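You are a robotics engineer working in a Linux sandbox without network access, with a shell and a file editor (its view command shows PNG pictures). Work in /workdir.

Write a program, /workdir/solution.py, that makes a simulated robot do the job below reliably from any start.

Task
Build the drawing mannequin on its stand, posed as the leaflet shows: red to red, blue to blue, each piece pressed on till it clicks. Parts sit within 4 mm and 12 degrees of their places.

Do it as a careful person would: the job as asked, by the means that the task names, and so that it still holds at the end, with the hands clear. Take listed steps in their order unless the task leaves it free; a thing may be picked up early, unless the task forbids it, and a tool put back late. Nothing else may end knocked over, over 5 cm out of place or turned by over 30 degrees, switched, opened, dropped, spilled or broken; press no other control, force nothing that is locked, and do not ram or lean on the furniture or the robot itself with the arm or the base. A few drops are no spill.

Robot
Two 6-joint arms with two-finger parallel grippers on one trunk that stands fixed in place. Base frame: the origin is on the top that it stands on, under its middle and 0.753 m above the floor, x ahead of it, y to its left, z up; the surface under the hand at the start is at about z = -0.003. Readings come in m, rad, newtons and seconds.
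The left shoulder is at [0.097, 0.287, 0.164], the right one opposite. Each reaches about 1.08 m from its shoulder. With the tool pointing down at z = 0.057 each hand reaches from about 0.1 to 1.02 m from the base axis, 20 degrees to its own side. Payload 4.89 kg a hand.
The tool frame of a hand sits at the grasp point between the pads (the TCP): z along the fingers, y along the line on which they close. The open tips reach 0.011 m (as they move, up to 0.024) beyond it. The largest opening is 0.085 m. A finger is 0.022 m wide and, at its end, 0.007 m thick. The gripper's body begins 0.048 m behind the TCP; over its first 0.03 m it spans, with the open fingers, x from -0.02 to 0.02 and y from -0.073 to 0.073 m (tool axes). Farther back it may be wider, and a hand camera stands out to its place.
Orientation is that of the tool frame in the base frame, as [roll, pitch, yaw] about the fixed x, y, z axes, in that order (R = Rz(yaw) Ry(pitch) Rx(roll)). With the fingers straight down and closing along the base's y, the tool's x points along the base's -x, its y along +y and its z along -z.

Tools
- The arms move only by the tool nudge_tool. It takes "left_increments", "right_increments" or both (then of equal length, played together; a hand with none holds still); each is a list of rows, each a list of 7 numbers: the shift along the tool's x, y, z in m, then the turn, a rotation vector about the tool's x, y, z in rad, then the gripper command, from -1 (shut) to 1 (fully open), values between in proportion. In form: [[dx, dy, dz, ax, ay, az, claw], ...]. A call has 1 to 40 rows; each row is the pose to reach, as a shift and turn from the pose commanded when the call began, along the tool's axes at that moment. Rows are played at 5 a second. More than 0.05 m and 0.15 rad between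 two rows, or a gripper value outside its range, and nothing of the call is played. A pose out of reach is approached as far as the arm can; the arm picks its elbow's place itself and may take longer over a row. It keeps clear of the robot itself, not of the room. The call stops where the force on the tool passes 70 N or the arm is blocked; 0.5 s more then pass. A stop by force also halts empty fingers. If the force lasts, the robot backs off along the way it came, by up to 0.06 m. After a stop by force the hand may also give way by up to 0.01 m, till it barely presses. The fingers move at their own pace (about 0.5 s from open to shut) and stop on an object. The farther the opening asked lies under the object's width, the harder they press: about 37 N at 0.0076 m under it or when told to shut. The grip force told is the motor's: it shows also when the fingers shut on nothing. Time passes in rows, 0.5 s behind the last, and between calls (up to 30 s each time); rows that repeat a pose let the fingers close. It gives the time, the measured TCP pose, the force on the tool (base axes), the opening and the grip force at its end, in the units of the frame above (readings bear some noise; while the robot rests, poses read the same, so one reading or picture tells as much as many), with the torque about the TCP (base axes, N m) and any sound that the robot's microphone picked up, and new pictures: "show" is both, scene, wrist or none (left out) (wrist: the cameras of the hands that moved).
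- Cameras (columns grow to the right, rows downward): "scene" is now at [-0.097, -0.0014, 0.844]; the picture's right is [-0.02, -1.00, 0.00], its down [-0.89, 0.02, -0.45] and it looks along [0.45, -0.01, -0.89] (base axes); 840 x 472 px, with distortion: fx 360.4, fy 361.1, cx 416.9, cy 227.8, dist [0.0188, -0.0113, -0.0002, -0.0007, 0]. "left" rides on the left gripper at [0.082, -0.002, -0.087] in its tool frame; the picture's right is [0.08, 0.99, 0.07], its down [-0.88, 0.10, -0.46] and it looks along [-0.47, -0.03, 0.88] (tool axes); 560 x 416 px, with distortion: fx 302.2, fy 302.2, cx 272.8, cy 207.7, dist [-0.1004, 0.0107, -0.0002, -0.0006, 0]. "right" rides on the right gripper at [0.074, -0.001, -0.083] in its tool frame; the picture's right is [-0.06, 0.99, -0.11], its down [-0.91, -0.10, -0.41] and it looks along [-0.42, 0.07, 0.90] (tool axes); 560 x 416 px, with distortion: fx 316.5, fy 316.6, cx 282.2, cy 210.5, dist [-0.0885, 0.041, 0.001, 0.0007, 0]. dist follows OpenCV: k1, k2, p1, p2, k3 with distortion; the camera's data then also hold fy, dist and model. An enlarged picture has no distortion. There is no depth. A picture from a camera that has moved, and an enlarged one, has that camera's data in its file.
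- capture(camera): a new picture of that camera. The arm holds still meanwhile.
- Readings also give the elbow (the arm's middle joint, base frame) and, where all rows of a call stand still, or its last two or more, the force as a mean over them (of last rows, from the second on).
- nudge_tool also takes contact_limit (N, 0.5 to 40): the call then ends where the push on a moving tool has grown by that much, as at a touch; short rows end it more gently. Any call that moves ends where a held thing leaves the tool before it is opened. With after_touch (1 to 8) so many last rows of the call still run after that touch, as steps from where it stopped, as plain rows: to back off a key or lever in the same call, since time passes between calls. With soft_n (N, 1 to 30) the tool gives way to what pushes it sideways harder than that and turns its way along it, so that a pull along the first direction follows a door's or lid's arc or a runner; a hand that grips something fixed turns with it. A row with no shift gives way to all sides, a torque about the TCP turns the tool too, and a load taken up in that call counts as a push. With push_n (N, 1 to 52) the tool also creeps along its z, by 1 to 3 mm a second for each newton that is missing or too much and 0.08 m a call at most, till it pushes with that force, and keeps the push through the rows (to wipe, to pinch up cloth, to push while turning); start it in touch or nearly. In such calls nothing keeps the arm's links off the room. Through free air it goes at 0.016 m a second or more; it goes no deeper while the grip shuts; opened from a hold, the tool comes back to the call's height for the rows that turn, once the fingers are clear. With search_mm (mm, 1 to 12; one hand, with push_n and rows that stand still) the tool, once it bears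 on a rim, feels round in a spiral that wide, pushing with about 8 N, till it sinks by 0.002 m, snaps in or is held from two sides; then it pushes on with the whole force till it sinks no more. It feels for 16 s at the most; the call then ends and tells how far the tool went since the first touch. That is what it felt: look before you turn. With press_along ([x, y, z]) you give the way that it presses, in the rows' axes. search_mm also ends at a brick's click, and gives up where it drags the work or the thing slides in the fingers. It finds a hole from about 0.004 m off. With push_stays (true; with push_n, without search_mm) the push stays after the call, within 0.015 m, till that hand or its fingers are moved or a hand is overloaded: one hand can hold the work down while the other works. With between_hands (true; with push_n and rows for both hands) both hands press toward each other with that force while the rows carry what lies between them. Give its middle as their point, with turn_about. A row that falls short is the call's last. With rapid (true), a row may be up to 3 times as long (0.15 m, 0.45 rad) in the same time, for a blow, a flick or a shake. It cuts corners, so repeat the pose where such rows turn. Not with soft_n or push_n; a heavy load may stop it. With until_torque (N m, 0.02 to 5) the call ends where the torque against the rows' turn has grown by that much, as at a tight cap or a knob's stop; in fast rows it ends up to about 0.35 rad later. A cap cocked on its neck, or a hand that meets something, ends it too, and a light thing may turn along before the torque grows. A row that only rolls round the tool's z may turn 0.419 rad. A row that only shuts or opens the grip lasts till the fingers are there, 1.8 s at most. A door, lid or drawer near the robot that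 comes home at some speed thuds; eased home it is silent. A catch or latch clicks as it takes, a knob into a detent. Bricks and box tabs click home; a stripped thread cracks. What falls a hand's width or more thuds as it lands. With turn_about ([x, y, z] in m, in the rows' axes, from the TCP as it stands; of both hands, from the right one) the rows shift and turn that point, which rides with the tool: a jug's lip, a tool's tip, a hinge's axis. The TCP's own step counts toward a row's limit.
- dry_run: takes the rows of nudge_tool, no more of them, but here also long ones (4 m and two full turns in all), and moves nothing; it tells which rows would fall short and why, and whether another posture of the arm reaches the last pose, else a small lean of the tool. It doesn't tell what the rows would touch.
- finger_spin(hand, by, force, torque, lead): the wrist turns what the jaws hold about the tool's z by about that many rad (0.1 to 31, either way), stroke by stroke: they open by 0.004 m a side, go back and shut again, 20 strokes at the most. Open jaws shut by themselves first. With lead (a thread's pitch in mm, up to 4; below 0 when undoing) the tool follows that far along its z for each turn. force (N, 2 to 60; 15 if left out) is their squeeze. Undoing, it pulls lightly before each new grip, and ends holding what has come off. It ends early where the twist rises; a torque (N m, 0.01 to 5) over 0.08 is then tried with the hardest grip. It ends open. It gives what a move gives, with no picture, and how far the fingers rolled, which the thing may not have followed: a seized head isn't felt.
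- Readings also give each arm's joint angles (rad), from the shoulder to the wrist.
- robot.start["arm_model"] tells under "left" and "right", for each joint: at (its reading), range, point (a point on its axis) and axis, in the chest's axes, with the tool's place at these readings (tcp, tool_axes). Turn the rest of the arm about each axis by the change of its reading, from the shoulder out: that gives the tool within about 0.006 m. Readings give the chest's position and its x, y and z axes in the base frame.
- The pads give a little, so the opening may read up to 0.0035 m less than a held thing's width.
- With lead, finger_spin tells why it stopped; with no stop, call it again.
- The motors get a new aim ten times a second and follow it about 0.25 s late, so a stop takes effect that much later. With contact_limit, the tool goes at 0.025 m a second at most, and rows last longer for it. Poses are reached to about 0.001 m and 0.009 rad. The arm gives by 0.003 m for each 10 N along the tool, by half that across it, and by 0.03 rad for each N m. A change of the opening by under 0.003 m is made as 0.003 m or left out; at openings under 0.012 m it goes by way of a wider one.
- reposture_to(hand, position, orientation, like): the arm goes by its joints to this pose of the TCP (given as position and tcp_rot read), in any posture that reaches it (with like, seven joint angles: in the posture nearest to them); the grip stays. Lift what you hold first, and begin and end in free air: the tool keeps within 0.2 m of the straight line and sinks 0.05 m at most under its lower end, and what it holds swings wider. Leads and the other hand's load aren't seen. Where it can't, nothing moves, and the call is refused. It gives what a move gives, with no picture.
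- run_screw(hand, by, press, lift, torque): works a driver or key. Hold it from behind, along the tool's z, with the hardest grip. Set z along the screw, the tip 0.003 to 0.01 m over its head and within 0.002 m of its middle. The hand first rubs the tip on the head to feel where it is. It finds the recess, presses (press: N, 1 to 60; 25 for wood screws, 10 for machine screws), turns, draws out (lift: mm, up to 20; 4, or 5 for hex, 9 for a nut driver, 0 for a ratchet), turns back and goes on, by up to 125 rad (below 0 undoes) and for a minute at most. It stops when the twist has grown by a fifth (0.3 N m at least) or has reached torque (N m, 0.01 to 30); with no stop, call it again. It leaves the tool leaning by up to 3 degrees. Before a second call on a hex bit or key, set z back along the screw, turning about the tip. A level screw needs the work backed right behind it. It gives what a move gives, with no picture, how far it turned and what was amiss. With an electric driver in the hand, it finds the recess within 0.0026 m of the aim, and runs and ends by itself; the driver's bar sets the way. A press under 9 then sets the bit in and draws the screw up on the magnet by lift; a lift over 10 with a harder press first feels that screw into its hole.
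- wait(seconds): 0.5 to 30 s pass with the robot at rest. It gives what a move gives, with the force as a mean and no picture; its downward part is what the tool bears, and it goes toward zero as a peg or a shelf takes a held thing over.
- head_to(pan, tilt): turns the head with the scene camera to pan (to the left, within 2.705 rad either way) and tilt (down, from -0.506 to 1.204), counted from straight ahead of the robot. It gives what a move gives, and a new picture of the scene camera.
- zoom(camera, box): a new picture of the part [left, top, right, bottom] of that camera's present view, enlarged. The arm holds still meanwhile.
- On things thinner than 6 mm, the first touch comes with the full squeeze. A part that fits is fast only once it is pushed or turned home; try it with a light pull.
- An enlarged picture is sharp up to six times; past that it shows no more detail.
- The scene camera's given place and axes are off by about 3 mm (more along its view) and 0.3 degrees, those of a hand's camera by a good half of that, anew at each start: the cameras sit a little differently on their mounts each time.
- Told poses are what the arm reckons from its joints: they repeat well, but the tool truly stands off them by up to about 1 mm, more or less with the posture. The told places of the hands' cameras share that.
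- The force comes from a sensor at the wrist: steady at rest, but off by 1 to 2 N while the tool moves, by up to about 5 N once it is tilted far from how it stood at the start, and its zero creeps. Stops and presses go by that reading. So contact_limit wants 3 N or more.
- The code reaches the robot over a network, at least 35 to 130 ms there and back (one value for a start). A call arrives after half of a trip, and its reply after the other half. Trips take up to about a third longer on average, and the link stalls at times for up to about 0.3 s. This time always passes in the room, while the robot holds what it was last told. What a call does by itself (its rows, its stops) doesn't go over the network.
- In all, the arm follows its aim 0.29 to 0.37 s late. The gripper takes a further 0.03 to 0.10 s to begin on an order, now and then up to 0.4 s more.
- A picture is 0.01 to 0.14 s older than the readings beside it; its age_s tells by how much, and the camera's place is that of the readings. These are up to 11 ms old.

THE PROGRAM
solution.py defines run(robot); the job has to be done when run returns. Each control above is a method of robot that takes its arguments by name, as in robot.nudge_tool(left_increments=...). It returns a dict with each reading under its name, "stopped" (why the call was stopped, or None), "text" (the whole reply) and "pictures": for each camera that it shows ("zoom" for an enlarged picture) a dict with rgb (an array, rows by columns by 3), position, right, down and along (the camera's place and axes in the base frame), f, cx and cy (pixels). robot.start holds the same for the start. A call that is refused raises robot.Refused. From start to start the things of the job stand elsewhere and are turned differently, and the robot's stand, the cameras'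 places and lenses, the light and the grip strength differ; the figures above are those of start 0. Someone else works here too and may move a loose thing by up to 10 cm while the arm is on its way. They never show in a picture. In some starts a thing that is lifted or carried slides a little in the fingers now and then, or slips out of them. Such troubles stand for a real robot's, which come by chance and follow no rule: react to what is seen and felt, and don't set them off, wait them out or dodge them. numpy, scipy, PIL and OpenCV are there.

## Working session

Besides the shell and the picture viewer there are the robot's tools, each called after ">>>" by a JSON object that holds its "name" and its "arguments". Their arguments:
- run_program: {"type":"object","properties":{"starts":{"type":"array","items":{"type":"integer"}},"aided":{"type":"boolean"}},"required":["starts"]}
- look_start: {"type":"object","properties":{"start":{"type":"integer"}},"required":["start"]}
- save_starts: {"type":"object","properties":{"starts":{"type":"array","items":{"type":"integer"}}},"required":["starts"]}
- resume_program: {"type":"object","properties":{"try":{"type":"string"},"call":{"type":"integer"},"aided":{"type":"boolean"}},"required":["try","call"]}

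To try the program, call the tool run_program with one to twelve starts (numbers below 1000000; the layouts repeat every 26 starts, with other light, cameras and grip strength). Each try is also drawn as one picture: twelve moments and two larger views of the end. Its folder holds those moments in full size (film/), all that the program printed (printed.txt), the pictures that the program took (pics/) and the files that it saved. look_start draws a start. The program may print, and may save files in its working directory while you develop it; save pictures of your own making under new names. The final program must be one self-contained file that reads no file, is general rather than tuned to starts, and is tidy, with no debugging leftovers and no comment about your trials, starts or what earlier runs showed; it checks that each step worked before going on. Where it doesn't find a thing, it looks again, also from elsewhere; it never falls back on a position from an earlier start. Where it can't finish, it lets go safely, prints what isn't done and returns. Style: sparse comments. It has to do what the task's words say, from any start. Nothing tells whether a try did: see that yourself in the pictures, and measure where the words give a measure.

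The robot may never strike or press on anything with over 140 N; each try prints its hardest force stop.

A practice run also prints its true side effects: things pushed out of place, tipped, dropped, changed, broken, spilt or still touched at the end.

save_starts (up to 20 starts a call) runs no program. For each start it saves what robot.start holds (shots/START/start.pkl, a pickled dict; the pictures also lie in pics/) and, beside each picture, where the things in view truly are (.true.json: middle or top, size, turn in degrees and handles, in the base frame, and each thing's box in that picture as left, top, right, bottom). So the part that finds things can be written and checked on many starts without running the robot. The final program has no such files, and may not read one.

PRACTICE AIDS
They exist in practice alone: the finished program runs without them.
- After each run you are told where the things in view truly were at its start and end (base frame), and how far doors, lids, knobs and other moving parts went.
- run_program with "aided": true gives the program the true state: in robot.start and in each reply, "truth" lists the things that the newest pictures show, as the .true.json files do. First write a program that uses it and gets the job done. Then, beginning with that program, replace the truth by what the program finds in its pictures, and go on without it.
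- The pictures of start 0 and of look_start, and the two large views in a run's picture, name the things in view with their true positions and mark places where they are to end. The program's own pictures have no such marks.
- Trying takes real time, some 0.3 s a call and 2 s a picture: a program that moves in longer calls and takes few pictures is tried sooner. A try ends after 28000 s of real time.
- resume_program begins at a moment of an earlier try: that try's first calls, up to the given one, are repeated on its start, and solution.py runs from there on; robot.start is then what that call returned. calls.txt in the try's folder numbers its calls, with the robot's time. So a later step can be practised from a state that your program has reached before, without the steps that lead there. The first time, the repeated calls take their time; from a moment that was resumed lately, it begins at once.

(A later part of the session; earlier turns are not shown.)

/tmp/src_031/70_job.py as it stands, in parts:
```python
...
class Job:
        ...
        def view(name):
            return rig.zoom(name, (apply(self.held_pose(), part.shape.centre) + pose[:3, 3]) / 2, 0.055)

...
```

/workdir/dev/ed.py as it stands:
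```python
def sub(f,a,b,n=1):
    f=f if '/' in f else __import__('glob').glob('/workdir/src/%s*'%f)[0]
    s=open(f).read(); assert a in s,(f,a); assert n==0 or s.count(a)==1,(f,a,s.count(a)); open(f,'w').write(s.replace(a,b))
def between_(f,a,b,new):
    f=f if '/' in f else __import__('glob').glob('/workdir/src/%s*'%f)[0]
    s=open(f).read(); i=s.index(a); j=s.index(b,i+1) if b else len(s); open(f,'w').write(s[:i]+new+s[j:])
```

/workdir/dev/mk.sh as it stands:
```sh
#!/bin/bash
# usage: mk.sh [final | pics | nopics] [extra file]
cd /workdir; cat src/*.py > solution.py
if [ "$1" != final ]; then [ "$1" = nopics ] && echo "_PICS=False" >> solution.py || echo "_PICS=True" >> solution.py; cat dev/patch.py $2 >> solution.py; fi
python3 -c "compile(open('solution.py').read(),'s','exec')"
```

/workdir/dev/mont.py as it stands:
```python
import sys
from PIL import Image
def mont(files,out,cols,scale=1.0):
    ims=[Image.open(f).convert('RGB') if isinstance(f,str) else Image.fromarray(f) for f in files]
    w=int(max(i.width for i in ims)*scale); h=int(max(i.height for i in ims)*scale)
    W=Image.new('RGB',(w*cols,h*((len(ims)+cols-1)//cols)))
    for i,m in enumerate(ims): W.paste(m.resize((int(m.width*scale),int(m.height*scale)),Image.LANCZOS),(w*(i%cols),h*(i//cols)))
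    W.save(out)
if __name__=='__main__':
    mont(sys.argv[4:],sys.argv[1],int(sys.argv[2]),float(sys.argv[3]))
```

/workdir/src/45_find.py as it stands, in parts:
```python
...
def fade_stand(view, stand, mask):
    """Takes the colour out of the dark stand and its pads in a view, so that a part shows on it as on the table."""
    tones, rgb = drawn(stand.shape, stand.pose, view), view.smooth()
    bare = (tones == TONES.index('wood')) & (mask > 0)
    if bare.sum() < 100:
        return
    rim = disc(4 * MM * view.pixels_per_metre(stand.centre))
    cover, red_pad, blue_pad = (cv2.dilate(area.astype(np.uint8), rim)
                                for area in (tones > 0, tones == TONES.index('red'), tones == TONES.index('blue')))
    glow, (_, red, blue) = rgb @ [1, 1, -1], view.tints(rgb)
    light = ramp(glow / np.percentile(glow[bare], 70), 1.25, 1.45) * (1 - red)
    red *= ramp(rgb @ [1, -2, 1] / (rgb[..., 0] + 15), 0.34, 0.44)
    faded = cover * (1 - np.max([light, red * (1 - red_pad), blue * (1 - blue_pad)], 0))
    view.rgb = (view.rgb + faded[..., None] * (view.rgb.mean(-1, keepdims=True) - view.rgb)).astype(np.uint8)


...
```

```bash
cd /workdir && cat src/50_plans.py
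```

```text
# ---------------------------------------------------------------- choosing grasps

LEAN_COST, HANDOVER_COST = 0.8, 1.0
RELEASE, RAKE = 5 * MM, 0.04
Plan = collections.namedtuple('Plan', 'cost hand number pose tool width opening')


def pinch(points):
    """How the pads would meet points given in a tool frame that lies at the finger tips:
    the middle of the contact, the width and the grip's flaw."""
    inside = np.minimum(PAD_HALF_WIDTH - np.abs(points[:, 0]), -points[:, 2])
    points, inside = points[inside > -1.5 * MM], inside[inside > -1.5 * MM]
    if not (inside > 3 * MM).any():
        return np.zeros(3), 0.0, np.inf
    spots, spreads, slopes, beds = [], [], [], []
    for side in (1, -1):
        height = side * points[:, 1]
        top = height[inside > 0].max()
        patch = points[(inside > 0) & (height > top - 0.3 * MM)]
        spots.append(patch.mean(0) * [1, 0, 1] + side * top * Y)
        spreads.append(norm(patch.std(0)) / MM)
        slopes.append((height.max() - height[inside > 3 * MM].max()) / MM)
        beds.append(inside[height > top - 1 * MM].mean())
    middle, (dx, width, dz) = np.mean(spots, 0), spots[0] - spots[1]
    if max(slopes) > 0.9 or np.hypot(dx, dz) / MM > 1 + max(spreads) or middle[2] < -0.022 or width > 0.08:
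        return middle, width, np.inf
    depth = min(PAD_HALF_WIDTH - abs(middle[0]), -middle[2])
    shallow = 0.3 * ramp(depth, 6 * MM, 0) + 0.8 * ramp(min(beds), 4 * MM, MM) + 2 * ramp(-middle[2], 5.5 * MM, MM) ** 2
    return middle, width, 2 * max(slopes) ** 2 + 2 / (1 + min(spreads)) + shallow + ramp(width, 0.035, 0.055)


def grip_sites(shape):
    """Closing directions, each with the points (mm) that the pads may aim at and how far beside them."""
    beside = (-7, -4, 4, 7)
    if shape.round:
        return [(Y, lattice([0], [0], np.arange(4, shape.points[:, 2].max() / MM, 3))), (Z, [(0, 0, 7)], *beside)]
    if shape.kind == 'foot':
        return [(Z, lattice([0], (-28, -24, -21.5, -20), [5.6])), (X, lattice([0], (-4, 0, 4, 8), [3])),
                (Y, lattice([0], [0], (0, 3, 6, 9, 12)))]
    if shape.kind == 'arm':
        return [(Y, lattice((0, 3, 6), [0], (7, 10, 13))), (X, [(0, 0, 7.4)], *beside)] + [
            (turn(k * X) @ Z, lattice((18, 21, 24, 27), [0], [7.4])) for k in circle(12) / 2]
    if shape.kind == 'hip':
        return [(Y, lattice((-4, 0, 4), [0], (9, 14))), (Z, lattice((-3, 3), [0], [15])), (X, [(0, 0, 9)])]
    return [(Y, lattice((-4, 0, 4), [0], (24, 29))), (Z, lattice((-35, -32, -3, 3, 32, 35), [0], [25]))]


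class Grasps:
    """The sound ways to grip a shape, as tool poses in its frame. A family differs in depth alone."""

    def __init__(self, shape):
        self.skin = np.concatenate([lump.skin(1.1 * MM) for lump in shape.lumps])
        rows, family = [], 0
        for closing, aims, *beside in grip_sites(shape):
            first = -Z if abs(closing[2]) < 1e-6 else X
            for point, aside, swing in itertools.product(aims, [0, *beside], circle(24)[:13 if shape.round else 24]):
                way = turn(swing * closing) @ first
                axes = np.c_[np.cross(closing, way), closing, way]
                aim = (point + aside * axes[:, 0]) * MM
                local = (self.skin - aim) @ axes
                family += 2
                for depth in np.array([-3, -2, -1, 0, 1.5, 3, 4.5, 6, 8]) * MM:
                    middle, width, flaw = pinch(local - depth * Z)
                    if np.isfinite(flaw):
                        tips = frame(aim + depth * way, axes)
                        tool = tips @ frame(middle[1] * Y - tip_reach(width) * Z)
                        rows += [(spun(tool, k * np.pi), width, flaw, apply(tips, middle), family + k) for k in (0, 1)]
        self.tools, self.widths, self.flaws, self.contacts, self.families = map(np.array, zip(*rows))
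        self.boxes = np.array([hand_boxes(width) for width in self.widths])
        self.corners = np.array([apply(tool, box_corners(boxes)) for tool, boxes in zip(self.tools, self.boxes)])
        self.press_costs = self.flaws + press_cost(self.tools, self.contacts, self.corners)

    def best_of_families(self, costs):
        order = np.argsort(costs, kind='stable')
        order = order[np.isfinite(costs[order])]
        return order[np.sort(np.unique(self.families[order], return_index=True)[1])]


def press_cost(tools, contacts, hand_corners):
    """How ill grasps suit pressing the part down onto its peg."""
    lean = np.arccos(np.clip(-tools[..., 2, 2], -1, 1))
    lever = np.abs(np.cross(contacts, tools[..., :3, 1])[..., 2])
    lowest = hand_corners[..., :32, 2].min(-1)
    fits = (lowest > 0.7 * MM) & (lever < 0.012) & (lean < 1.7) & (np.abs(tools[..., 2, 1]) < 0.25)
    cost = LEAN_COST * ramp(lean, 0.1, 0.9) + 0.1 * lean + lever / 0.008 + contacts[..., 2] / 0.08
    return np.where(fits, cost + ramp(lowest, 2.5 * MM, 0.7 * MM), np.inf)


def ways_out(tools, count, far=0.08):
    """Poses along the straight ways back and up from tool poses."""
    steps = np.linspace(0, far, count)
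    return np.array([backed(tools, step) for step in steps] + [frame(step * Z) @ tools for step in steps[1:]])


class Planner:
    """Chooses how a part is picked up, passed to the other hand and brought to its place."""

    def __init__(self, rig, room):
        self.rig, self.room = rig, room
        self.known = {}

    def grasps(self, part):
        if part.kind not in self.known:
            self.known[part.kind] = Grasps(part.shape)
        return self.known[part.kind]

    def arm_costs(self, hand, tools, opening):
        """How ill the arm reaches working poses, with their ways out."""
        q, room = joint_angles(hand, ways_out(tools, 2, 0.055))
        q, room = q.reshape(3, -1, 6), room.reshape(3, -1).min(0)
        costs, fine = np.full(len(tools), np.inf), room > 0.03
        if fine.any():
            gaps = self.rig.clearance(hand, q[:, fine].reshape(-1, 6), False, opening).reshape(3, -1).min(0)
            costs[fine] = np.where(gaps > 0.003, ramp(gaps, 0.025, 0.003) + 0.5 * ramp(room[fine], 0.35, 0), np.inf)
        return costs

    def brush_costs(self, tools, opening):
        """Roughly, how ill the gripper clears the figure on its ways out from working poses."""
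        built, balls = [part for part in self.room.parts[1:] if part.built], hand_balls(opening)
        if not built:
            return 0
        balls = balls[balls[:, 2] < -0.02]
        gaps = np.min([self.room.part_gaps(poses[:, None, :3, 3] + balls[:, :3] @ poses[:, :3, :3].transpose(0, 2, 1),
                                           balls[:, 3], built) for poses in ways_out(tools, 6)], 0)
        return 1.5 * ramp(gaps, 0.035, 0) + 4 * ramp(gaps, 0, -0.01)

    def clears_figure(self, tool, opening):
        return self.room.figure_gaps(ways_out(tool, 9), hand_boxes(opening)[4:]).min() > 4 * MM

    def seating(self, part, hand, tool, width):
        """The cost of the best way to set a part on its place with this grasp, and the part's pose there."""
        place = self.room.place(part)
        poses = np.array([spun(place, by) for by in (circle(24) if part.shape.round else [0])])
        tools = poses @ tool
        costs = self.arm_costs(hand, tools, width + 0.01)
        costs += 0.3 * (1 - tools[:, 1, 2] * MIRROR[hand][1]) + 0.1 * (1 + tools[:, 0, 0])
        points, boxes = self.room.obstacles(place[:3, 3], [part]), hand_boxes(min(width + RELEASE, FULL_OPENING))
        best = np.inf, None
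        for k in np.argsort(costs):
            if costs[k] >= best[0]:
                break
            local = apply(inverse(tools[k]), points)
            above = points[:, 2] > place[2, 3] + 1 * MM
            above &= norm((points[:, None] - part.pegs_below())[..., :2]).min(1) > 4 * MM
            gap = min(box_gap(local[above], boxes), box_gap(local[above] + 0.02 * Z, boxes),
                      box_gap(local[~above], boxes[4:]) - 2 * MM,
                      apply(tools[k], box_corners(boxes))[:, 2].min() - self.room.board[2, 3] - 8 * MM)
            cost = costs[k] + 1.5 * ramp(gap, 6 * MM, 0.7 * MM) ** 2
            if gap > 0.7 * MM and cost < best[0]:
                best = cost, poses[k]
        return best

    def seating_as_held(self, part, hand, hold):
        tool, width = inverse(hold), self.rig.opening(hand)
        tips = tool @ frame(tip_reach(width) * Z)
        middle, _, flaw = pinch(apply(inverse(tips), self.grasps(part).skin))
        press = min(flaw, 4) + press_cost(tool, apply(tips, middle), apply(tool, box_corners(hand_boxes(width))))
        cost, pose = self.seating(part, hand, tool, width) if np.isfinite(press) else (np.inf, None)
        return press + cost, pose

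    def cheapest(self, part, hand, tools, width):
        options = [(*self.seating(part, hand, tool, width), tool) for tool in tools]
        cost, pose, tool = min(options, key=lambda option: option[0])
        return cost, None if pose is None else pose @ tool

    def pressing(self, part, hand):
        """The cost of pressing a part that sits on its peg with the shut finger tips, and the tool's pose."""
        top = part.shape.points[norm(part.shape.points[:, :2]) < 3.5 * MM, 2].max()
        down = frame((top + tip_reach(0)) * Z, turn(np.pi * X))
        return self.cheapest(part, hand, [spun(down, by) for by in circle(1 if part.shape.round else 8)], 0.0)

    def squeezing(self, part, hand):
        """The cost of squeezing a part and the joint under it together between the pads, and the tool's pose."""
        top, bottom = part.shape.points[:, 2].max(), -part.bases[0][0].shape.pegs[0, 2]
        middle = frame((top + bottom) / 2 * Z, np.c_[Y, Z, X])
        tools = [backed(spun(middle, by), tip_reach(top - bottom) - 8 * MM) for by in circle(2)]
        return self.cheapest(part, hand, tools, FULL_OPENING - 0.01)

    def takers(self, part, hand):
        """Grasps with which a hand could take a part over and seat it: tools, numbers and costs."""
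        grasps, rows = self.grasps(part), []
        for k in grasps.best_of_families(grasps.press_costs)[:48]:
            cost = grasps.press_costs[k] + self.seating(part, hand, grasps.tools[k], grasps.widths[k])[0]
            rows += [(spun(np.eye(4), by) @ grasps.tools[k], k, cost)
                     for by in (circle(4) if part.shape.round else [0]) if np.isfinite(cost)]
        return [np.array(column) for column in zip(*rows)]

    def handovers(self, part, tool, width, takers):
        """The costs of passing a part from this grasp to each of the takers."""
        tools, numbers, costs = takers
        opened = np.array([hand_boxes(min(w + 0.008, FULL_OPENING)) for w in self.grasps(part).widths[numbers]])
        gaps = np.minimum(*(hand_gaps(hand_boxes(min(w, FULL_OPENING)), inverse(tool) @ tools, opened)
                            for w in (width, width + RELEASE)))
        return np.where(gaps > 2 * MM, HANDOVER_COST + costs + 1.5 * ramp(gaps, 8 * MM, 2 * MM) ** 2, np.inf)

    def meetings(self, giver, relative, width):
        """Tool poses for the giving hand at which the other can reach the relative pose, the best first."""
        rig, taker = self.rig, OTHER[giver]
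        down, across = unit(Z + relative[:3, 2]), unit(Z - relative[:3, 2])
        level = np.c_[-Z, Y, X] @ np.c_[down, across, np.cross(down, across)].T
        turns = [turn((yaw + np.pi * (giver == 'left')) * Z) @ turn(roll * X) @ turn(pitch * Y) @ level
                 for yaw, roll, pitch in lattice((-0.8, -0.4, 0, 0.4, 0.8), (-0.5, 0, 0.5), (-1.2, -0.6, 0, 0.5))]
        spots = lattice((-0.1, 0, 0.1), (-0.2, -0.1, 0, 0.1, 0.2), (0.09, 0.16, 0.34)) + self.room.board[:3, 3]
        tools = np.array([frame(spot, axes) for spot in spots for axes in turns])
        rooms = [joint_angles(hand, poses)[1] for hand, poses in ((giver, tools), (taker, tools @ relative))]
        costs = 3 * tools[:, 2, 3] + sum(ramp(room, 0.5, 0) for room in rooms) + 0.3 * (tools[:, 2, :3] @ down)
        order = np.argsort(costs)
        order = order[np.minimum(*rooms)[order] > 0.1]
        for batch in np.array_split(order, max(len(order) // 60, 1)):
            poses, gaps = {giver: tools[batch], taker: tools[batch] @ relative}, []
            for far in (0, 0.07):
                q = {hand: joint_angles(hand, backed(poses[hand], far)) for hand in HANDS}
                gaps += [np.where(q[hand][1] > 0.05, rig.clearance(hand, q[hand][0], False), -1) for hand in HANDS]
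                (a, a_radii), (b, b_radii) = (rig.balls(hand, q[hand][0], width) for hand in HANDS)
                arm = slice(HAND_BALLS.start + 2)
                gaps += [ball_gaps(a[:, arm], a_radii[arm], b, b_radii), ball_gaps(b[:, arm], b_radii[arm], a, a_radii)]
            yield from tools[batch][np.min(gaps, 0) > 0.02]

    def picks(self, part, lying, hand):
        """Free grasps of a part that lies at this pose."""
        grasps, room, poses = self.grasps(part), self.room, [lying]
        if part.shape.round:
            level = spun(lying, np.arctan2(lying[2, 1], lying[2, 0]))
            poses = [spun(level, by) for by in circle(12 if abs(lying[2, 2]) > 0.9 else 2)]
        sunk = np.clip(room.heights(apply(lying, part.shape.skin)).min(), -1.5 * MM, 6 * MM)
        points = room.obstacles(apply(lying, part.shape.centre), [part])
        marks = grasps.tools[:, :3] @ [0, 0, -0.01, 1]
        flaws = grasps.flaws + 0.7 * ramp(norm(marks[:, None] - marks[part.grasped]), 0.02, 0).sum(1)
        for pose in poses:
            tools = pose @ grasps.tools
            fine = (tools[:, 2, 2] < -0.45) & (np.abs(tools[:, 2, 1]) < 0.45)
            heights, over_rim = np.full((2, len(tools)), -1.0)
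            for found, margin in ((heights, 1 * MM), (over_rim, 7 * MM)):
                found[fine] = room.heights(apply(pose, grasps.corners[fine]), margin).min(1) - sunk
            costs = flaws + ramp(heights, 2.2 * MM, 0.7 * MM) + (1.5 + len(part.grasped)) * (over_rim < 0)
            costs = np.where(heights > 0.7 * MM, costs + 0.5 * (1 + tools[:, 2, 2]) + 2 * np.abs(tools[:, 2, 1]), np.inf)
            numbers = np.union1d(grasps.best_of_families(costs), grasps.best_of_families(costs + grasps.press_costs))
            if not len(numbers):
                continue
            opening = np.median(grasps.widths[numbers]) + 0.005
            costs[numbers] += self.arm_costs(hand, tools[numbers], opening) + self.brush_costs(tools[numbers], opening)
            for k in numbers[np.isfinite(costs[numbers])]:
                local, width = apply(inverse(tools[k]), points), grasps.widths[k]
                local = local[(local[:, 2] < 0.03) & ((np.abs(local[:, 0]) < 0.026) | (local[:, 2] < -0.068))]
                shut = box_gap(local, grasps.boxes[k])
                for spare in (0.012, 0.008, 0.005):
                    opening = min(width + spare, FULL_OPENING)
                    gap = min(shut, box_gap(local, hand_boxes(opening)))
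                    if gap > min(2.5 * MM, shut - 0.1 * MM):
                        break
                if gap > 0.7 * MM:
                    tight = ramp(gap, 3 * MM, 0.7 * MM) + 0.6 * ramp(opening - width, 0.012, 0.004)
                    yield Plan(costs[k] + tight, hand, k, pose, tools[k], width, opening)

    def ranked(self, part, picks):
        """Yields picks with what follows them counted in, the best first."""
        grasps, queue, order = self.grasps(part), [], itertools.count()
        takers = functools.lru_cache(None)(lambda hand: self.takers(part, hand))
        seating = functools.lru_cache(None)(lambda hand, k: self.seating(part, hand, grasps.tools[k], grasps.widths[k]))
        for pick in picks:
            for way, least in (('seat', grasps.press_costs[pick.number]), ('known', part.laying_cost),
                               ('pass', HANDOVER_COST + grasps.press_costs.min())):
                heapq.heappush(queue, (pick.cost + least, next(order), way, pick))
        while queue and np.isfinite(queue[0][0]):
            total, _, way, pick = heapq.heappop(queue)
            if way == 'known':
                yield pick._replace(cost=total)
            elif way == 'seat':
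                heapq.heappush(queue, (total + seating(pick.hand, pick.number)[0], next(order), 'known', pick))
            elif takers(OTHER[pick.hand]):
                more = self.handovers(part, grasps.tools[pick.number], pick.width, takers(OTHER[pick.hand])).min()
                heapq.heappush(queue, (pick.cost + more, next(order), 'known', pick))

    def plans(self, part, pose):
        """Ways to take a part up, the best first."""
        rig = self.rig
        for plan in self.ranked(part, [pick for hand in HANDS for pick in self.picks(part, pose, hand)]):
            q = joint_angles(plan.hand, [plan.tool, backed(plan.tool, 0.06)])[0]
            if (rig.clearance(plan.hand, q, False, plan.opening).min() > 0 and self.clears_figure(plan.tool, plan.opening)
                    and len(rig.rests_clear_of(OTHER[plan.hand], *rig.balls(plan.hand, q, plan.opening), 0.015))):
                yield plan

    def least_cost(self, part, pose):
        return next((plan.cost for plan in self.plans(part, pose)), part.laying_cost + 20)

    def rakes(self, part):
        """Ways to shove a part with the shut finger tips to where it is easier to grip, the best first:
        the hand, the tool's pose at the outset and its shift."""
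        room, boxes, tools, options = self.room, hand_boxes(0), [], []
        skin, points = apply(part.pose, part.shape.skin), room.obstacles(part.centre, [part])
        points = points[points[:, 2] > skin[:, 2].min() + 2 * MM]
        for azimuth, lean, by in lattice(circle(24), (0.1, 0.35, 0.55, 0.75), circle(4)):
            axes = turn(azimuth * Z) @ turn((np.pi - lean) * X) @ turn(by * Z)
            ends = box_corners(boxes) @ axes.T
            lowest = ends[ends[:, 2] < ends[:, 2].min() + 0.1 * MM].mean(0)
            tools.append(frame((*part.centre[:2], skin[:, 2].min() + 2.5 * MM) - lowest, axes))

        def hardship(shift):
            elbow_room = room.side_gaps((part.centre + shift)[None, None], np.zeros(1))[0]
            return self.least_cost(part, shifted(part.pose, shift)) + 5 * ramp(elbow_room, 0.1, 0)

        now = hardship(0)
        for way in map(heading, circle(12)):
            jammed = KDTree(points).query(skin + RAKE * way * [[[0.5]], [[1]]])[0].min() < 2 * MM
            then = np.inf if jammed else hardship(RAKE * way)
            if then < now - 1:
                outsets = frame(((skin - part.centre) @ way).min() * way) @ tools
                costs = then + 6 * np.minimum(outsets[:, :3, 2] @ way, 0) ** 2 + self.rig.random.random()
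                for hand in HANDS:
                    more = sum(self.arm_costs(hand, frame(far * way) @ outsets, 0.0) for far in (-0.01, RAKE))
                    options += [(cost, hand, tool, way) for cost, tool in zip(costs + more, tools) if np.isfinite(cost)]
        for _, hand, tool, way in sorted(options, key=lambda option: option[0]):
            while box_gap(apply(inverse(tool), skin), boxes) < 2 * MM:
                tool = shifted(tool, -1.5 * MM * way)
            if all(box_gap(apply(inverse(pose), points), boxes) > 2 * MM and self.clears_figure(pose, 0)
                   and room.heights(apply(pose, box_corners(boxes))).min() > 0
                   for pose in (shifted(tool, far * way) for far in np.linspace(0, RAKE, 5))):
                yield hand, tool, RAKE * way

    def layings(self, part, hand, hold, spots, cramps):
        """Poses in which a held part can be laid on one of the spots, those first that suit what follows."""
        shape, tool, width = part.shape, inverse(hold), self.rig.opening(hand)
        ups = np.concatenate([resting_ups(part.kind) @ turn(by * Z) for by in circle(72 if shape.round else 1)])
        fingers = apply(tool, box_corners(hand_boxes(width + RELEASE)))
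        lows = (shape.points @ ups.T).min(0)
        spare = (fingers @ ups.T).min(0) - lows
        k = (np.minimum(spare, 0) - 2 * MM * ups @ tool[:3, 2]).argmax()
        lying = frame(axes=turn_onto(ups[k], Z))
        lying[:3, 3] = -apply(lying, shape.centre) * [1, 1, 0] - (lows[k] + min(spare[k], 0)) * Z
        poses = np.reshape([spun(frame(spot), by) @ lying for spot in spots for by in circle(8)], (-1, 4, 4))
        costs = np.repeat(cramps, 8) + 0.4 * self.rig.random.random(len(poses))
        costs += self.arm_costs(hand, poses @ tool, width) + self.brush_costs(poses @ tool, width)
        best = [k for k in np.argsort(costs)[:8] if np.isfinite(costs[k]) and self.clears_figure(poses[k] @ tool, width)]
        return poses[sorted(best, key=lambda k: costs[k] + self.least_cost(part, poses[k]))]
```

```bash
cd /workdir && cat src/40_rig.py && cat dev/patch.py && cat /tmp/t2.py dev/st.py
```

```text
# ---------------------------------------------------------------- moving and looking

class Rig:
    """The robot: its readings, its cameras and moves that keep clear of the room."""

    MARGIN = 0.015
    WEIGHTS = np.array([1.0, 1.0, 0.8, 0.6, 0.6, 0.4])

    def __init__(self, robot, room):
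        self.robot, self.room, self.state = robot, room, robot.start
        self.clicks = 0
        self.random = np.random.default_rng(0)
        self.aim = {hand: self.pose(hand) for hand in HANDS}
        self.asked = {hand: min(self.opening(hand), FULL_OPENING) for hand in HANDS}
        self.load = {hand: np.zeros((0, 4)) for hand in HANDS}
        self.lenses = {name: View(picture) for name, picture in robot.start['pictures'].items()}
        for name in {'scene', *HANDS} - set(self.lenses):
            self.lenses[name] = View(robot.capture(camera=name)['pictures'][name])
        self.mount = {hand: inverse(self.pose(hand)) @ self.lenses[hand].told for hand in HANDS}
        self.correction = {name: np.eye(4) for name in self.lenses}
        self.stretch = {name: 1.0 for name in self.lenses}
        self.cast = {name: lens.cast for name, lens in self.lenses.items()}

    def pose(self, hand):
        axes = Rotation.from_euler('xyz', self.state[hand + '_tcp_rot']).as_matrix()
        return frame(self.state[hand + '_position'], axes)

    def joints(self, hand):
        return np.delete(self.state[hand + '_joint angles'], 2)

    def opening(self, hand):
        return self.state[hand + '_opening']

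    def force(self, hand):
        return np.array(self.state[hand + '_force'], float)

    # ---- calls

    def call(self, control, **arguments):
        """Uses one of the robot's controls, noting the readings and the joints that were heard."""
        try:
            reply = getattr(self.robot, control)(**arguments)
        except self.robot.Refused as refusal:
            raise Trouble(f'the robot refused: {refusal}') from None
        for sounds in re.findall('heard:.*', reply['text']):
            self.clicks += bool(re.search('snap|click', sounds)) - bool(re.search(r'\bpop', sounds))
        if 'left_position' in reply:
            self.state = reply
        return reply

    def settle(self):
        self.call('wait', seconds=1.0)

    def play(self, hand, poses, opening=None, **options):
        """Plays tool poses as the rows of one call and tells why it stopped, if it did."""
        if opening is not None:
            self.asked[hand] = min(opening, FULL_OPENING)
        steps = inverse(self.aim[hand]) @ np.array(poses)
        claw = max(2 * self.asked[hand] / FULL_OPENING - 1, -1)
        rows = np.c_[steps[:, :3, 3], turn_of(steps[:, :3, :3]), np.full(len(steps), claw)]
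        reply = self.call('nudge_tool', **{hand + '_increments': rows.tolist()}, **options)
        self.aim[hand] = self.pose(hand) if reply['stopped'] or 'out of reach' in reply['text'] else poses[-1]
        return reply['stopped']

    def line(self, hand, goal, speed=0.1, **options):
        """Moves the commanded pose straight to the goal."""
        distance, swing = apart(self.aim[hand], goal)
        count = min(int(max(5 * distance / speed, swing / 0.12)) + 1, 40)
        return self.play(hand, [between(self.aim[hand], goal, (k + 1) / count) for k in range(count)], **options)

    def reach(self, hand, goal, speed=0.1, **options):
        """Moves the measured pose straight to the goal."""
        return self.line(hand, self.aim[hand] @ inverse(self.pose(hand)) @ goal, speed, **options)

    def grip(self, hand, opening):
        for _ in range(2):
            if not self.play(hand, [self.aim[hand]] * 2, opening):
                break

    # ---- clearance

    def balls(self, hand, q=None, opening=None):
        in_tool = np.r_[hand_balls(self.opening(hand)), self.load[hand]] if opening is None else hand_balls(opening)
        return arm_balls(hand, self.joints(hand) if q is None else q, in_tool)

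    def clearance(self, hand, q, other=True, opening=None):
        """The least gap round the arm at rows of joint angles. With an opening given, the gripper is at
        work: its gaps to the table and the parts are left to the caller."""
        centres, radii = self.balls(hand, q, opening)
        outer = slice(UPPER_BALLS.stop - 4, None)
        low = outer if opening is None else slice(outer.start, HAND_BALLS.start + 2)
        berths = 0.02 * (np.arange(len(radii)) < WRIST_BALLS.start)
        gaps = [self.room.side_gaps(centres[:, outer], radii[outer]),
                self.room.low_gaps(centres[:, low], radii[low], berths[low])]
        for a, b in ((UPPER_BALLS, WRIST_BALLS), (LOWER_BALLS, HAND_BALLS)):
            gaps.append(ball_gaps(centres[:, a], radii[a], centres[:, b], radii[b]))
        if other:
            gaps.append(ball_gaps(centres, radii, *self.balls(OTHER[hand])) - 0.005)
        return np.min(gaps, 0)

    def steps(self, a, b):
        return np.linspace(a, b, int(norm((b - a) * self.WEIGHTS) / 0.025) + 2)

    def route(self, hand, goal, other=True, tries=250):
        """Joint angles of the corners of a free way to the goal, or None."""
        ends = np.array([self.joints(hand), goal])
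        at_ends, leeway = self.clearance(hand, ends, other), joint_angles(hand, tool_poses(hand, ends))[1].min()
        if at_ends[1] < -0.004:
            return None

        def free_part(a, b):
            q = self.steps(a, b)
            wanted = (at_ends - 0.002 + 0.03 * norm((q[:, None] - ends) * self.WEIGHTS)).min(1)
            solved, room = joint_angles(hand, tool_poses(hand, q))
            blocked = self.clearance(hand, q, other) < np.minimum(wanted, self.MARGIN)
            blocked |= (room < min(leeway, 0) - 0.05) | (np.abs(solved - q)[:, 0] > 0.01)
            return (q[max(blocked.argmax() - 2, 0)], False) if blocked.any() else (b, True)

        def grow(tree, target):
            way = min(tree, key=lambda known: norm((known[-1] - target) * self.WEIGHTS))
            end, whole = free_part(way[-1], target)
            tree.append(way + [end])
            return whole

        trees = [[[ends[0]]], [[ends[1]]]]
        if grow(trees[0], goal):
            return list(ends)
        for k in range(tries):
            target = ends[k % 2] + self.random.normal(0, 0.2 + 0.6 * k / tries, 6) / self.WEIGHTS
            grow(trees[k % 2], np.clip(target - [0, 0.1, 0.2, 0.3, 0, 0], JOINT_LOW, JOINT_HIGH))
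            if grow(trees[1 - k % 2], trees[k % 2][-1][-1]):
                way = trees[0][-1] + trees[1][-1][-2::-1]
                break
        else:
            return None
        for _ in range(25):
            i, j = sorted(self.random.choice(len(way) - 1, 2, replace=False))
            a, b = (way[k] + self.random.random() * (way[k + 1] - way[k]) for k in (i, j))
            if free_part(a, b)[1]:
                way = way[:i + 1] + [a, b] + way[j + 1:]
        return way

    def dense(self, way):
        return np.concatenate([self.steps(a, b) for a, b in zip(way, way[1:])])

    def follow(self, hand, way):
        q = self.dense(way)
        poses = tool_poses(hand, q)
        moves = np.array([apart(a, b) for a, b in zip(poses, poses[1:])])
        effort = np.maximum((moves / [0.042, 0.125]).max(1), np.abs(np.diff(q, axis=0)).max(1) / 0.16)
        effort = np.r_[0, np.cumsum(effort * (1 + ramp(self.clearance(hand, q[1:]), 0.035, 0.02)) + 1e-9)]
        count = int(effort[-1]) + 3
        pace = np.minimum(np.minimum(np.arange(count) + 1, count - np.arange(count)), 3)
        at = np.cumsum(pace) / pace.sum() * effort[-1]
        rows = list(tool_poses(hand, np.stack([np.interp(at, effort, column) for column in q.T], 1)))
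        self.aim[hand] = self.pose(hand)
        while rows:
            count = next((k for k, row in enumerate(rows[:40]) if apart(self.aim[hand], row)[1] > 2.6), 40)
            stopped = self.play(hand, rows[:count])
            if stopped:
                raise Trouble(f'the {hand} arm {stopped}')
            distance, swing = apart(self.pose(hand), rows[:count][-1])
            if distance > 0.012 or swing > 0.06:
                self.aim[hand] = self.pose(hand)
                raise Trouble(f'the {hand} arm fell short')
            rows = rows[count:]

    def rests(self, hand):
        """Free postures for an idle arm, the nearest first."""
        q = np.array([(swing, lean, bend, lean + bend - pitch, np.pi / 2, np.clip(self.joints(hand)[5], -2.3, 2.3))
                      for swing in np.arange(-1.5, 2.0, 0.25) for pitch in (0, -0.9)
                      for lean, bend in ((0.15, 1.4), (-0.1, 1.65), (-0.3, 1.75), (-0.1, 1.2), (0, 0.7), (-0.2, 0.7))])
        q = q[self.clearance(hand, q, other=False) > self.MARGIN]
        return q[np.argsort(norm((q - self.joints(hand)) * self.WEIGHTS))]

    def rests_clear_of(self, hand, centres, radii, gap):
        rests = self.rests(hand)
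        own, own_radii = self.balls(hand, rests)
        for row in centres:
            keep = ball_gaps(own, own_radii, row, radii) > gap
            rests, own = rests[keep], own[keep]
        return rests

    def make_way(self, hand, q):
        """Takes the other arm away from where this one will be at the given joint angles."""
        idle = OTHER[hand]
        centres, radii = self.balls(hand, q)
        for gap in (0.05, 0.03, 0.012):
            if ball_gaps(centres, radii, *self.balls(idle)).min() > min(gap, 0.03):
                return True
            for rest in self.rests_clear_of(idle, centres[::-1], radii, gap)[:3]:
                way = self.route(idle, rest, tries=100)
                if way:
                    self.follow(idle, way)
                    return True
        return False

    def travel(self, hand, goal, then=(), alone=False):
        """Takes the tool to a pose by a free way. Unless it has to go alone, the other arm makes room,
        also for the poses that follow."""
        q, room = joint_angles(hand, [goal, *then])
        if room.min() < 0:
            raise NoWay('a pose is out of reach')
        if self.clearance(hand, q[0], other=alone)[0] < -0.004:
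            raise NoWay('a pose is not free')
        near = ball_gaps(*self.balls(hand, q), *self.balls(OTHER[hand])).min() < 0.025
        way = self.route(hand, q[0]) if alone else None if near else self.route(hand, q[0], tries=40)
        if way is None and not alone:
            way = self.route(hand, q[0], other=False)
            if way and not self.make_way(hand, np.r_[self.dense(way)[::3], q]):
                self.make_way(hand, q)
            way = way and self.route(hand, q[0])
        if way is None:
            raise NoWay(f'no free way for the {hand} arm')
        self.follow(hand, way)

    def first_free(self, hand, tool, way, least, other=False):
        """The first pose along a straight way from the tool's at which the arm can set out freely."""
        poses = [shifted(tool, way * distance) for distance in least + 0.01 * np.arange(12)]
        q, room = joint_angles(hand, poses)
        room = np.minimum(room, self.room.figure_gaps(poses, hand_boxes(self.opening(hand))[4:]) - 3 * MM)
        gaps = np.where(np.minimum.accumulate(room) > 0, self.clearance(hand, q, other), -1)
        return poses[np.minimum(gaps, self.MARGIN).argmax()]

    # ---- cameras

    def camera(self, name, tool=None):
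        if name == 'scene':
            return self.lenses[name].told @ self.correction[name]
        return (self.pose(name) if tool is None else tool) @ self.mount[name] @ self.correction[name]

    def faces(self, hand, point):
        lens, camera = self.lenses[hand], self.camera(hand)
        return norm(point - camera[:3, 3]) < 0.35 and lens.shows(lens.project(point, camera), 30)

    def hand_body(self, hand, tool=None):
        return hand_lumps(round(self.opening(hand), 3)), self.pose(hand) if tool is None else tool

    def view_of(self, name, picture):
        view = View(picture, self.correction[name], self.stretch[name], self.cast[name])
        view.hands = [self.hand_body(hand) for hand in HANDS]
        for hand in HANDS:
            centres, radii = self.balls(hand)
            view.arms = np.r_[view.arms, np.c_[centres[0], radii][:HAND_BALLS.start + 9 * (hand != name)]]
        return view

    def turn_head(self, pan, tilt):
        picture = self.call('head_to', pan=float(pan), tilt=float(tilt))['pictures']['scene']
        self.lenses['scene'] = View(picture)
        return self.view_of('scene', picture)

    def capture(self, name):
        return self.view_of(name, self.call('capture', camera=name)['pictures'][name])

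    def zoom(self, name, point, radius):
        """An enlarged picture of a ball round the point."""
        lens, camera = self.lenses[name], self.camera(name)
        ring = point + radius * np.r_[camera[:3, :2].T, -camera[:3, :2].T]
        pixels = lens.project(ring, camera)
        size = lens.size * np.clip((np.ptp(pixels, axis=0) / lens.size).max(), 1 / 6, 0.95)
        corner = np.clip(pixels.mean(0) - size / 2, 0, lens.size - size)
        box = [int(v) for v in (*corner, *(corner + size))]
        return self.view_of(name, self.call('zoom', camera=name, box=box)['pictures']['zoom'])

    def looking(self, hand, point, distance, azimuth, elevation, roll=0.0):
        """The tool pose that has a point in the middle of the hand's picture, seen from that direction."""
        along = -heading(azimuth, elevation)
        right = heading(azimuth - np.pi / 2)
        axes = np.c_[right, np.cross(along, right), along] @ turn(roll * Z) @ turn(-0.1 * X)
        return frame(point - distance * along, axes) @ inverse(self.mount[hand])

    def viewpoints(self, hand, point, distances, elevations, other_q=None):
        """Free tool poses from which the hand's camera sees a point, with their eyes and how far they are
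        to go. The other arm counts only at the joint angles given for it."""
        tools = np.array([self.looking(hand, point, *values) for values in
                          lattice(distances, circle(24), np.radians(elevations), (0, -0.9, 0.9, np.pi))])
        q, room = joint_angles(hand, tools)
        tools, q = tools[room > 0.05], q[room > 0.05]
        gaps = self.clearance(hand, q, other=False)
        (own, own_radii), (other, radii) = self.balls(hand, q), self.balls(OTHER[hand], other_q)
        for row in () if other_q is None else other:
            gaps = np.minimum(gaps, ball_gaps(own, own_radii, row, radii) - 0.01)
        eyes = (tools @ self.mount[hand])[:, :3, 3]
        keep = (gaps > self.MARGIN) & ~self.room.leaflet.crossed(point, eyes, 0)
        keep &= ~in_the_way(point, eyes, FIXED_BALLS[:, :3], FIXED_BALLS[:, 3])
        for centres, count in ((own, HAND_BALLS.start), (other[:1], 8 if other_q is None else HAND_BALLS.start)):
            keep &= ~in_the_way(point, eyes, centres[:, :count], radii[:count])
        return tools[keep], eyes[keep], norm((q[keep] - self.joints(hand)) * self.WEIGHTS)




# ======== development patch
import time as _time, pickle as _pickle, traceback as _tb
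np.set_printoptions(precision=3, suppress=True, linewidth=200)
_LOG = open('log.txt', 'w'); _S = dict(n=0, pic=0, depth=0, clock=0, job=None, ctx=[])
def _log(*a):
    _print('%4d %6.1f %s' % (_S['n'], _S['clock'], ' ' * _S['depth']) + ' '.join(str(x) for x in a), file=_LOG, flush=True)
_print = print
def print(*a):
    _log('PRINT', *a)
    if not a[0].startswith('Trying'): _print(a[0][:150])
def _v(a, k=1, d=1): return '[' + ' '.join('%.*f' % (d, x * k) for x in np.ravel(a)) + ']'
def _p(P): return _v(P[:3, 3], 1000) + ' z' + _v(P[:3, 2], 1, 3) + ' x' + _v(P[:3, 0], 1, 2)
class _Robot:
    def __init__(s, r): s.r = r; s.start = r.start; s.Refused = r.Refused
    def __getattr__(s, n):
        def f(**k):
            out = getattr(s.r, n)(**k); _S['n'] += 1; _S['clock'] = out.get('clock', _S['clock'])
            if n not in ('zoom', 'capture'):
                extra = [l for l in out['text'].split('\n') if not l.startswith(('clock', 'left_', 'right_', 'chest', 'head pan')) and l.strip() and 'joints allow' not in l and 'stops so far' not in l and 'as much as was asked' not in l]
                if extra: _log('TEXT', extra)
            return out
        return f
def _draw(view, edges):
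    im = view.rgb.copy()
    for e in edges:
        for p, s in zip(e.pixels, e.support()):
            cv2.circle(im, tuple(np.round(p * 16).astype(int).tolist()), 14, (0, 255, 0) if s else (255, 0, 255), -1, cv2.LINE_AA, 4)
    return im
def _save(name, ims):
    _S['pic'] += 1; f = '%03d_%s.jpg' % (_S['pic'], name.replace(' ', '_'))
    cv2.imwrite(f, np.concatenate([cv2.resize(i, (i.shape[1] * 416 // i.shape[0], 416)) for i in ims], 1)[..., ::-1], [1, 85]); return f
_fit = fit
def fit(guesses, views, *a, **k):
    out = _fit(guesses, views, *a, **k); c = _S['ctx'][-1] if _S['ctx'] else ''
    if c not in ('study', 'calibrate', 'find_axis'):
        f = _save(c + '_' + guesses[0].shape.kind, [_draw(v, [g.edges[j] for g in guesses]) for j, v in enumerate(views)]) if _PICS else ''
        _log('fit', f, 'shifts', _v(out, 1000))
        for g in guesses: _log('    ', g.shape.kind, 'sup', ' '.join('%d/%d' % (e.support().sum(), len(e.points)) for e in g.edges), 'gone', _v(g.gone()[:3], 1000), _v(g.gone()[3:], 57.3), _p(g.pose))
    return out
def _wrap(cls, name, after=None, quiet=False):
    fn = getattr(cls, name, None)
    if fn is None: return
    def w(self, *a, **k):
        if not quiet: _log(name, *[x.name if isinstance(x, Part) else x for x in a if isinstance(x, (Part, str))], 'cpu %.0f' % _time.process_time())
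        _S['depth'] += 1; _S['ctx'].append(name)
        try:
            out = fn(self, *a, **k)
            if after: after(self, out, *a, **k)
            return out
        except Trouble as t:
            if not getattr(t, 'told', 0): _log('TROUBLE' if type(t) is Trouble else 'noway', name, t); t.told = 1
            raise
        finally: _S['depth'] -= 1; _S['ctx'].pop()
    setattr(cls, name, w)
def _played(rig, out, hand, poses, opening=None, **k):
    if 'follow' in _S['ctx'] and not out: return
    P = rig.pose(hand)
    _log(hand[0].upper(), 'at', _v(P[:3, 3], 1000), 'off', _v(P[:3, 3] - poses[-1][:3, 3], 1000), _v(turn_of(P[:3, :3] @ poses[-1][:3, :3].T), 57.3), 'F', _v(rig.force(hand)), 'T', _v(rig.state[hand + '_torque'], 1, 2), 'open %.1f' % (rig.opening(hand) * 1000), k or '', 'STOP' if out else '')
_wrap(Rig, 'play', _played, True); _wrap(Rig, 'follow', lambda r, o, h, w: _log('went', h, len(w), _p(r.pose(h))), True); _wrap(Rig, 'travel', None, True)
def _studied(sc, out, view, *a, **k):
    f = _save('study', [_draw(view, [Edges(p.shape, p.pose, view, view.smooth(), 0.5 * MM, ()) for p in out[0]]), (view.tint_map[..., [1, 0, 2]] * 255 * (0.4 + 0.6 * sc.open_table(view)[..., None])).astype(np.uint8)]) if _PICS else ''
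    _log('saw', f, ['%s %.2f' % (p.name, p.sure) for p in out[0]], 'pins', len(out[1]))
_wrap(Scout, 'study', _studied, True)
_wrap(Scout, 'calibrate', lambda s, o: _log('scale %.4f' % s.room.scale, _p(s.room.stand.pose), {h: (_v(s.rig.correction[h][:3, 3], 1000), _v(turn_of(s.rig.correction[h][:3, :3]), 57.3, 2), '%.4f' % s.rig.stretch[h], '%.0f' % s.rig.cast[h]) for h in HANDS}))
_wrap(Scout, 'search', lambda s, o, *a, **k: _log('missing', [p.name for p in s.room.parts if not p.built and p.sure < 0.8]))
for _n in ('find_stand', 'set_up', 'sweep', 'measure', 'refine', 'watch', 'follow_figure', 'faults', 'find_figure', 'inspect'): _wrap(Scout, _n)
for _n in ('pick', 'check_hold', 'hand_over', 'sight', 'seat', 'press', 'bring', 'put_down', 'recover', 'push', 'fasten', 'squeeze', 'take', 'feel_for_peg', 'rake'): _wrap(Job, _n)
_wrap(Planner, 'seating_as_held', lambda s, o, part, hand, hold: _log('direct %.2f' % o[0], 'grasp', _p(inverse(hold) @ frame(tip_reach(s.rig.opening(hand)) * Z))), True)
_wrap(Scout, 'find_axis', lambda s, o, p, v: _log(_p(p.pose)))
_plans = Planner.plans
def _plans2(self, part, pose, *a, **k):
    for pl in _plans(self, part, pose, *a, **k):
        _log('plan %.2f' % pl[0], pl[1], 'tool z', _v(pl.tool[:3, 2], 1, 2), 'grasp', _p(inverse(pl.pose) @ pl.tool @ frame(tip_reach(pl.width) * Z)), 'w %.1f %.1f' % (pl.width * 1000, pl.opening * 1000)); yield pl
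Planner.plans = _plans2
_adjust = adjust
def adjust(*a):
    out = _adjust(*a); _log('strain %.1f' % out[0]); return out
_fs = Scout.find_stand
def _fs2(self):
    out = _fs(self); cv2.imwrite('leaflet.jpg', self.rig.zoom('scene', self.room.leaflet.centre, 0.17).rgb[..., ::-1]); return out
Scout.find_stand = _fs2
_init = Job.__init__
def _init2(self, r): _S['job'] = self; _init(self, r)
Job.__init__ = _init2
_fit_on = Job.fit_on
def _state(job):
    rig, room = job.rig, job.room
    return dict(rig={k: v for k, v in rig.__dict__.items() if k not in ('robot', 'room', 'state', 'lenses')}, lenses={k: v.__dict__ for k, v in rig.lenses.items()},
                room={k: v for k, v in room.__dict__.items() if k not in ('parts', 'stand', 'leaflet')}, leaflet=room.leaflet.points,
                parts=[{k: v for k, v in p.__dict__.items() if k not in ('shape', 'bases')} for p in room.parts], n=_S['n'])
def _fit_on2(self, part):
    _pickle.dump(_state(self), open('state_%d.pkl' % _S['n'], 'wb')); _log('=====', part.name); return _fit_on(self, part)
Job.fit_on = _fit_on2
def _restore(robot, f):
    D = _pickle.load(open(f, 'rb')); robot.start.setdefault('pictures', {}); job = Job(robot); rig, room = job.rig, job.room
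    rig.__dict__.update(D['rig']); room.__dict__.update(D['room']); room.resize(room.scale); room.leaflet = Lump(D['leaflet'])
    for k, v in D['lenses'].items(): rig.lenses[k].__dict__.update(v)
    for p, d in zip(room.parts, D['parts']): p.__dict__.update(d)
    rig.state = robot.wait(seconds=0.5); _S['n'] += D['n']; job.scout.set_up = lambda: None
    return job
_run = run
def run(robot):
    try: _run(_Robot(robot))
    except Exception: _log(_tb.format_exc()); _print(_tb.format_exc()[-90:])
    _print('built', sum(p.built for p in _S['job'].room.parts[1:]), 'cpu %.0f' % _time.process_time())
exec(open('/workdir/dev/st.py').read())
d='runs/031_start9'; ims=[]
for n in (200,1058,1342,802):
    job=restore(d,n); room=job.room; p=room.parts[2]; p.pose=None; p.sure=0; v=pic(d,n,job.rig); mask=job.scout.open_table(v); fade_stand(v,room.stand,mask)
    for pixel,place,reach,areas in blobs(v,mask,room,6*MM):
        if room.off_stand(place)<.01:
            print(n,pixel,place,reach,areas,v.shows(pixel,0.018*v.pixels_per_metre(place)))
            for s,q,pose in explanations(v,mask,pixel,reach,[p],room):
                print('  %.2f'%s,apply(pose,p.shape.centre),'up',pose[2,:3]); im=np.pad(draw(v,[(p.shape,pose)]),((90,90),(90,90),(0,0))); x,y=pixel.astype(int); ims.append(im[y:y+180,x:x+180])
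Image.fromarray(np.concatenate(ims,1)).save('/tmp/m.jpg',quality=88)
exec(open('/workdir/dev/lib.py').read())
def restore(d,call):
    """job as saved before this call, with the arms at the last 'went' poses"""
    f=max((x for x in glob.glob(d+'/state_*.pkl') if int(x.split('_')[-1][:-4])<=call),key=lambda x:int(x.split('_')[-1][:-4])); D=pickle.load(open(f,'rb'))
    class R: start=dict(pickle.load(open('/workdir/shots/0/start.pkl','rb')))
    job=Job(R); rig,room=job.rig,job.room
    rig.__dict__.update(D['rig']); room.__dict__.update(D['room']); room.resize(room.scale); room.leaflet=Lump(D['leaflet'])
    for p,x in zip(room.parts,D['parts']): p.__dict__.update(x)
    for l in open(d+'/log.txt'):
        w=l.split()
        if len(w)>3 and w[0].isdigit() and int(w[0])<=call:
            if w[2]=='went': put(rig,w[3],parse(l))
            if w[3]=='at': rig.state[('left' if w[2]=='L' else 'right')+'_opening']=float(l.split('open ')[1].split()[0])/1000
    return job
def parse(l):
    p,z,x=[np.array(s.split(),float) for s in re.findall(r'\[(.*?)\]',l)][-3:]; z=unit(z); y=unit(np.cross(z,x)); return frame(p/1000,np.c_[np.cross(y,z),y,z])
def put(rig,h,P):
    rig.state[h+'_position']=P[:3,3]; rig.state[h+'_tcp_rot']=Rotation.from_matrix(P[:3,:3]).as_euler('xyz'); rig.state[h+'_joint angles']=np.insert(joint_angles(h,P)[0][0],2,0)
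def gaps(rig,h):
    c,r=rig.balls(h); c=c[0]; o,orr=rig.balls(OTHER[h]); room=rig.room
    for n,(O,R) in dict(fixed=(FIXED_BALLS[:,:3],FIXED_BALLS[:,3]),other=(o[0],orr)).items():
        g=norm(c[10:,None]-O)-r[10:,None]-R; i,j=np.unravel_index(g.argmin(),g.shape); print(' ',h,n,'%.3f'%g.min(),'ball',i+10,c[i+10],'vs',j,O[j])
    for n,g in dict(leaflet=room.leaflet.distance(c)-r,walls=(c@room.walls[:,:3].T+room.walls[:,3]).min(-1)-r).items(): print(' ',h,n,'%.3f'%g.min(),g.argmin(),c[g.argmin()])
from PIL import Image
def pic(d,n,rig=None):
    f=glob.glob(d+'/pics/%03d_*.json'%n)[0]; D=json.load(open(f)); D['rgb']=np.array(Image.open(f[:-4]+'png').convert('RGB'))
    if rig is None: return View(D)
    name='scene' if D['position'][2]>.8 else min(HANDS,key=lambda h:norm(rig.camera(h)[:3,3]-D['position']))
    return rig.view_of(name,D)
def picnums(d): return sorted(int(f.split('/')[-1].split('_')[0]) for f in glob.glob(d+'/pics/*_zoom.json'))
```

```bash
cd /workdir && export OMP_NUM_THREADS=1 && cat dev/lib.py && dev/mk.sh pics && python3 /tmp/t2.py && cp /tmp/m.jpg /tmp/m_a.jpg && cp -r src /tmp/src_031b && python3 - <<'E'
exec(open('dev/ed.py').read())
sub('45',"""    view.rgb = (view.rgb + faded[..., None] * (view.rgb.mean(-1, keepdims=True) - view.rgb)).astype(np.uint8)
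""","""    view.tint_map *= 1 - faded[..., None]
""")
E
dev/mk.sh pics && echo ---- && python3 /tmp/t2.py && python3 dev/mont.py /tmp/mm.jpg 1 1 /tmp/m_a.jpg /tmp/m.jpg
```

```text
import sys,glob,pickle,time,json
sys.path.insert(0,'/workdir/dev')
from mont import mont
for _f in sorted(glob.glob('/workdir/src/*.py')): exec(compile(open(_f).read(),_f,'exec'))
np.set_printoptions(precision=3,suppress=True,linewidth=170)
def mkview(d):
    v=View.__new__(View); v.hands=[]; v.cast=10.; v.arms=FIXED_BALLS[:8]; v.__dict__.update(d); return v
def draw(view,items,others=(),k=1):
    im=cv2.resize(view.rgb,None,fx=k,fy=k,interpolation=cv2.INTER_CUBIC) if k!=1 else view.rgb.copy()
    for shape,pose in items:
        e=Edges(shape,pose,view,view.smooth(),0.5*MM,others)
        for p,s in zip(e.pixels,e.support()):
            cv2.circle(im,tuple(np.round(((p+.5)*k-.5)*16).astype(int)),16,(0,255,0) if s else (255,0,255),-1,cv2.LINE_AA,4)
    return im
def Fit(shape,pose,views,spread=2*MM,shift=5*MM,tilt=0.2,spin=0.2,others=(),slack=0.01*MM):
    g=Guess(shape,pose,shift,tilt,spin); fit([g],views,spread,slack,others); return g
200 [704.962 334.669] [ 0.407 -0.122  0.009] 0.018248160103951975 [510.279   0.146 120.061] True
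  0.68 [ 0.395 -0.116  0.035] up [ 0.399 -0.058  0.915]
  0.57 [ 0.393 -0.113  0.033] up [ 0.886 -0.171 -0.432]
  0.85 [ 0.398 -0.116  0.031] up [ 0.397 -0.006  0.918]
  0.84 [ 0.4   -0.117  0.028] up [ 0.414 -0.029  0.91 ]
1058 [ 59.082 356.175] [ 0.377 -0.144  0.009] 0.017568494053779592 [402.36    0.    123.361] True
  0.62 [ 0.39  -0.126  0.036] up [-0.182 -0.001  0.983]
  0.44 [ 0.396 -0.123  0.033] up [ 0.989 -0.111 -0.096]
  0.63 [ 0.389 -0.127  0.034] up [-0.175 -0.016  0.984]
  0.62 [ 0.389 -0.13   0.029] up [ 0.841 -0.184  0.509]
1342 [ 80.323 390.294] [ 0.41  -0.11   0.009] 0.022938797086571178 [657.13    0.404 112.248] False
  0.86 [ 0.396 -0.114  0.036] up [ 0.384 -0.039  0.922]
  0.72 [ 0.398 -0.113  0.032] up [0.989 0.097 0.116]
802 [ 61.102 339.514] [ 0.377 -0.145  0.009] 0.017635124889611723 [384.92   0.   125.25] True
  0.62 [ 0.389 -0.124  0.035] up [-0.082 -0.049  0.995]
  0.42 [ 0.394 -0.12   0.033] up [ 0.935 -0.329  0.133]
  0.64 [ 0.388 -0.127  0.033] up [-0.106 -0.036  0.994]
  0.50 [ 0.395 -0.119  0.031] up [ 0.946  0.117 -0.303]
----
200 [705.126 334.427] [ 0.407 -0.122  0.009] 0.01824912988368517 [498.049   0.    119.443] True
  0.88 [ 0.394 -0.116  0.037] up [ 0.371 -0.002  0.929]
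  0.57 [ 0.395 -0.116  0.033] up [ 0.724  0.406 -0.557]
1058 [ 58.986 356.225] [ 0.376 -0.144  0.009] 0.01697630348919617 [389.973   0.122 115.261] True
  0.74 [ 0.393 -0.12   0.038] up [ 0.353 -0.041  0.935]
  0.58 [ 0.393 -0.121  0.035] up [0.961 0.137 0.239]
  0.75 [ 0.394 -0.118  0.039] up [ 0.369 -0.024  0.929]
  0.58 [ 0.394 -0.12   0.036] up [0.955 0.14  0.262]
1342 [ 80.226 390.388] [ 0.411 -0.11   0.009] 0.022942031319032073 [650.677   0.003 110.077] False
  0.85 [ 0.394 -0.115  0.037] up [0.363 0.025 0.932]
  0.71 [ 0.396 -0.112  0.034] up [0.995 0.032 0.099]
802 [ 61.096 339.872] [ 0.377 -0.145  0.009] 0.017358270743425608 [370.561   0.248 125.065] True
  0.74 [ 0.392 -0.117  0.037] up [ 0.375 -0.026  0.927]
  0.55 [ 0.396 -0.114  0.035] up [ 0.911 -0.115  0.396]
  0.74 [ 0.392 -0.117  0.037] up [ 0.373 -0.025  0.928]
  0.49 [ 0.394 -0.116  0.035] up [ 0.854  0.451 -0.26 ]
```

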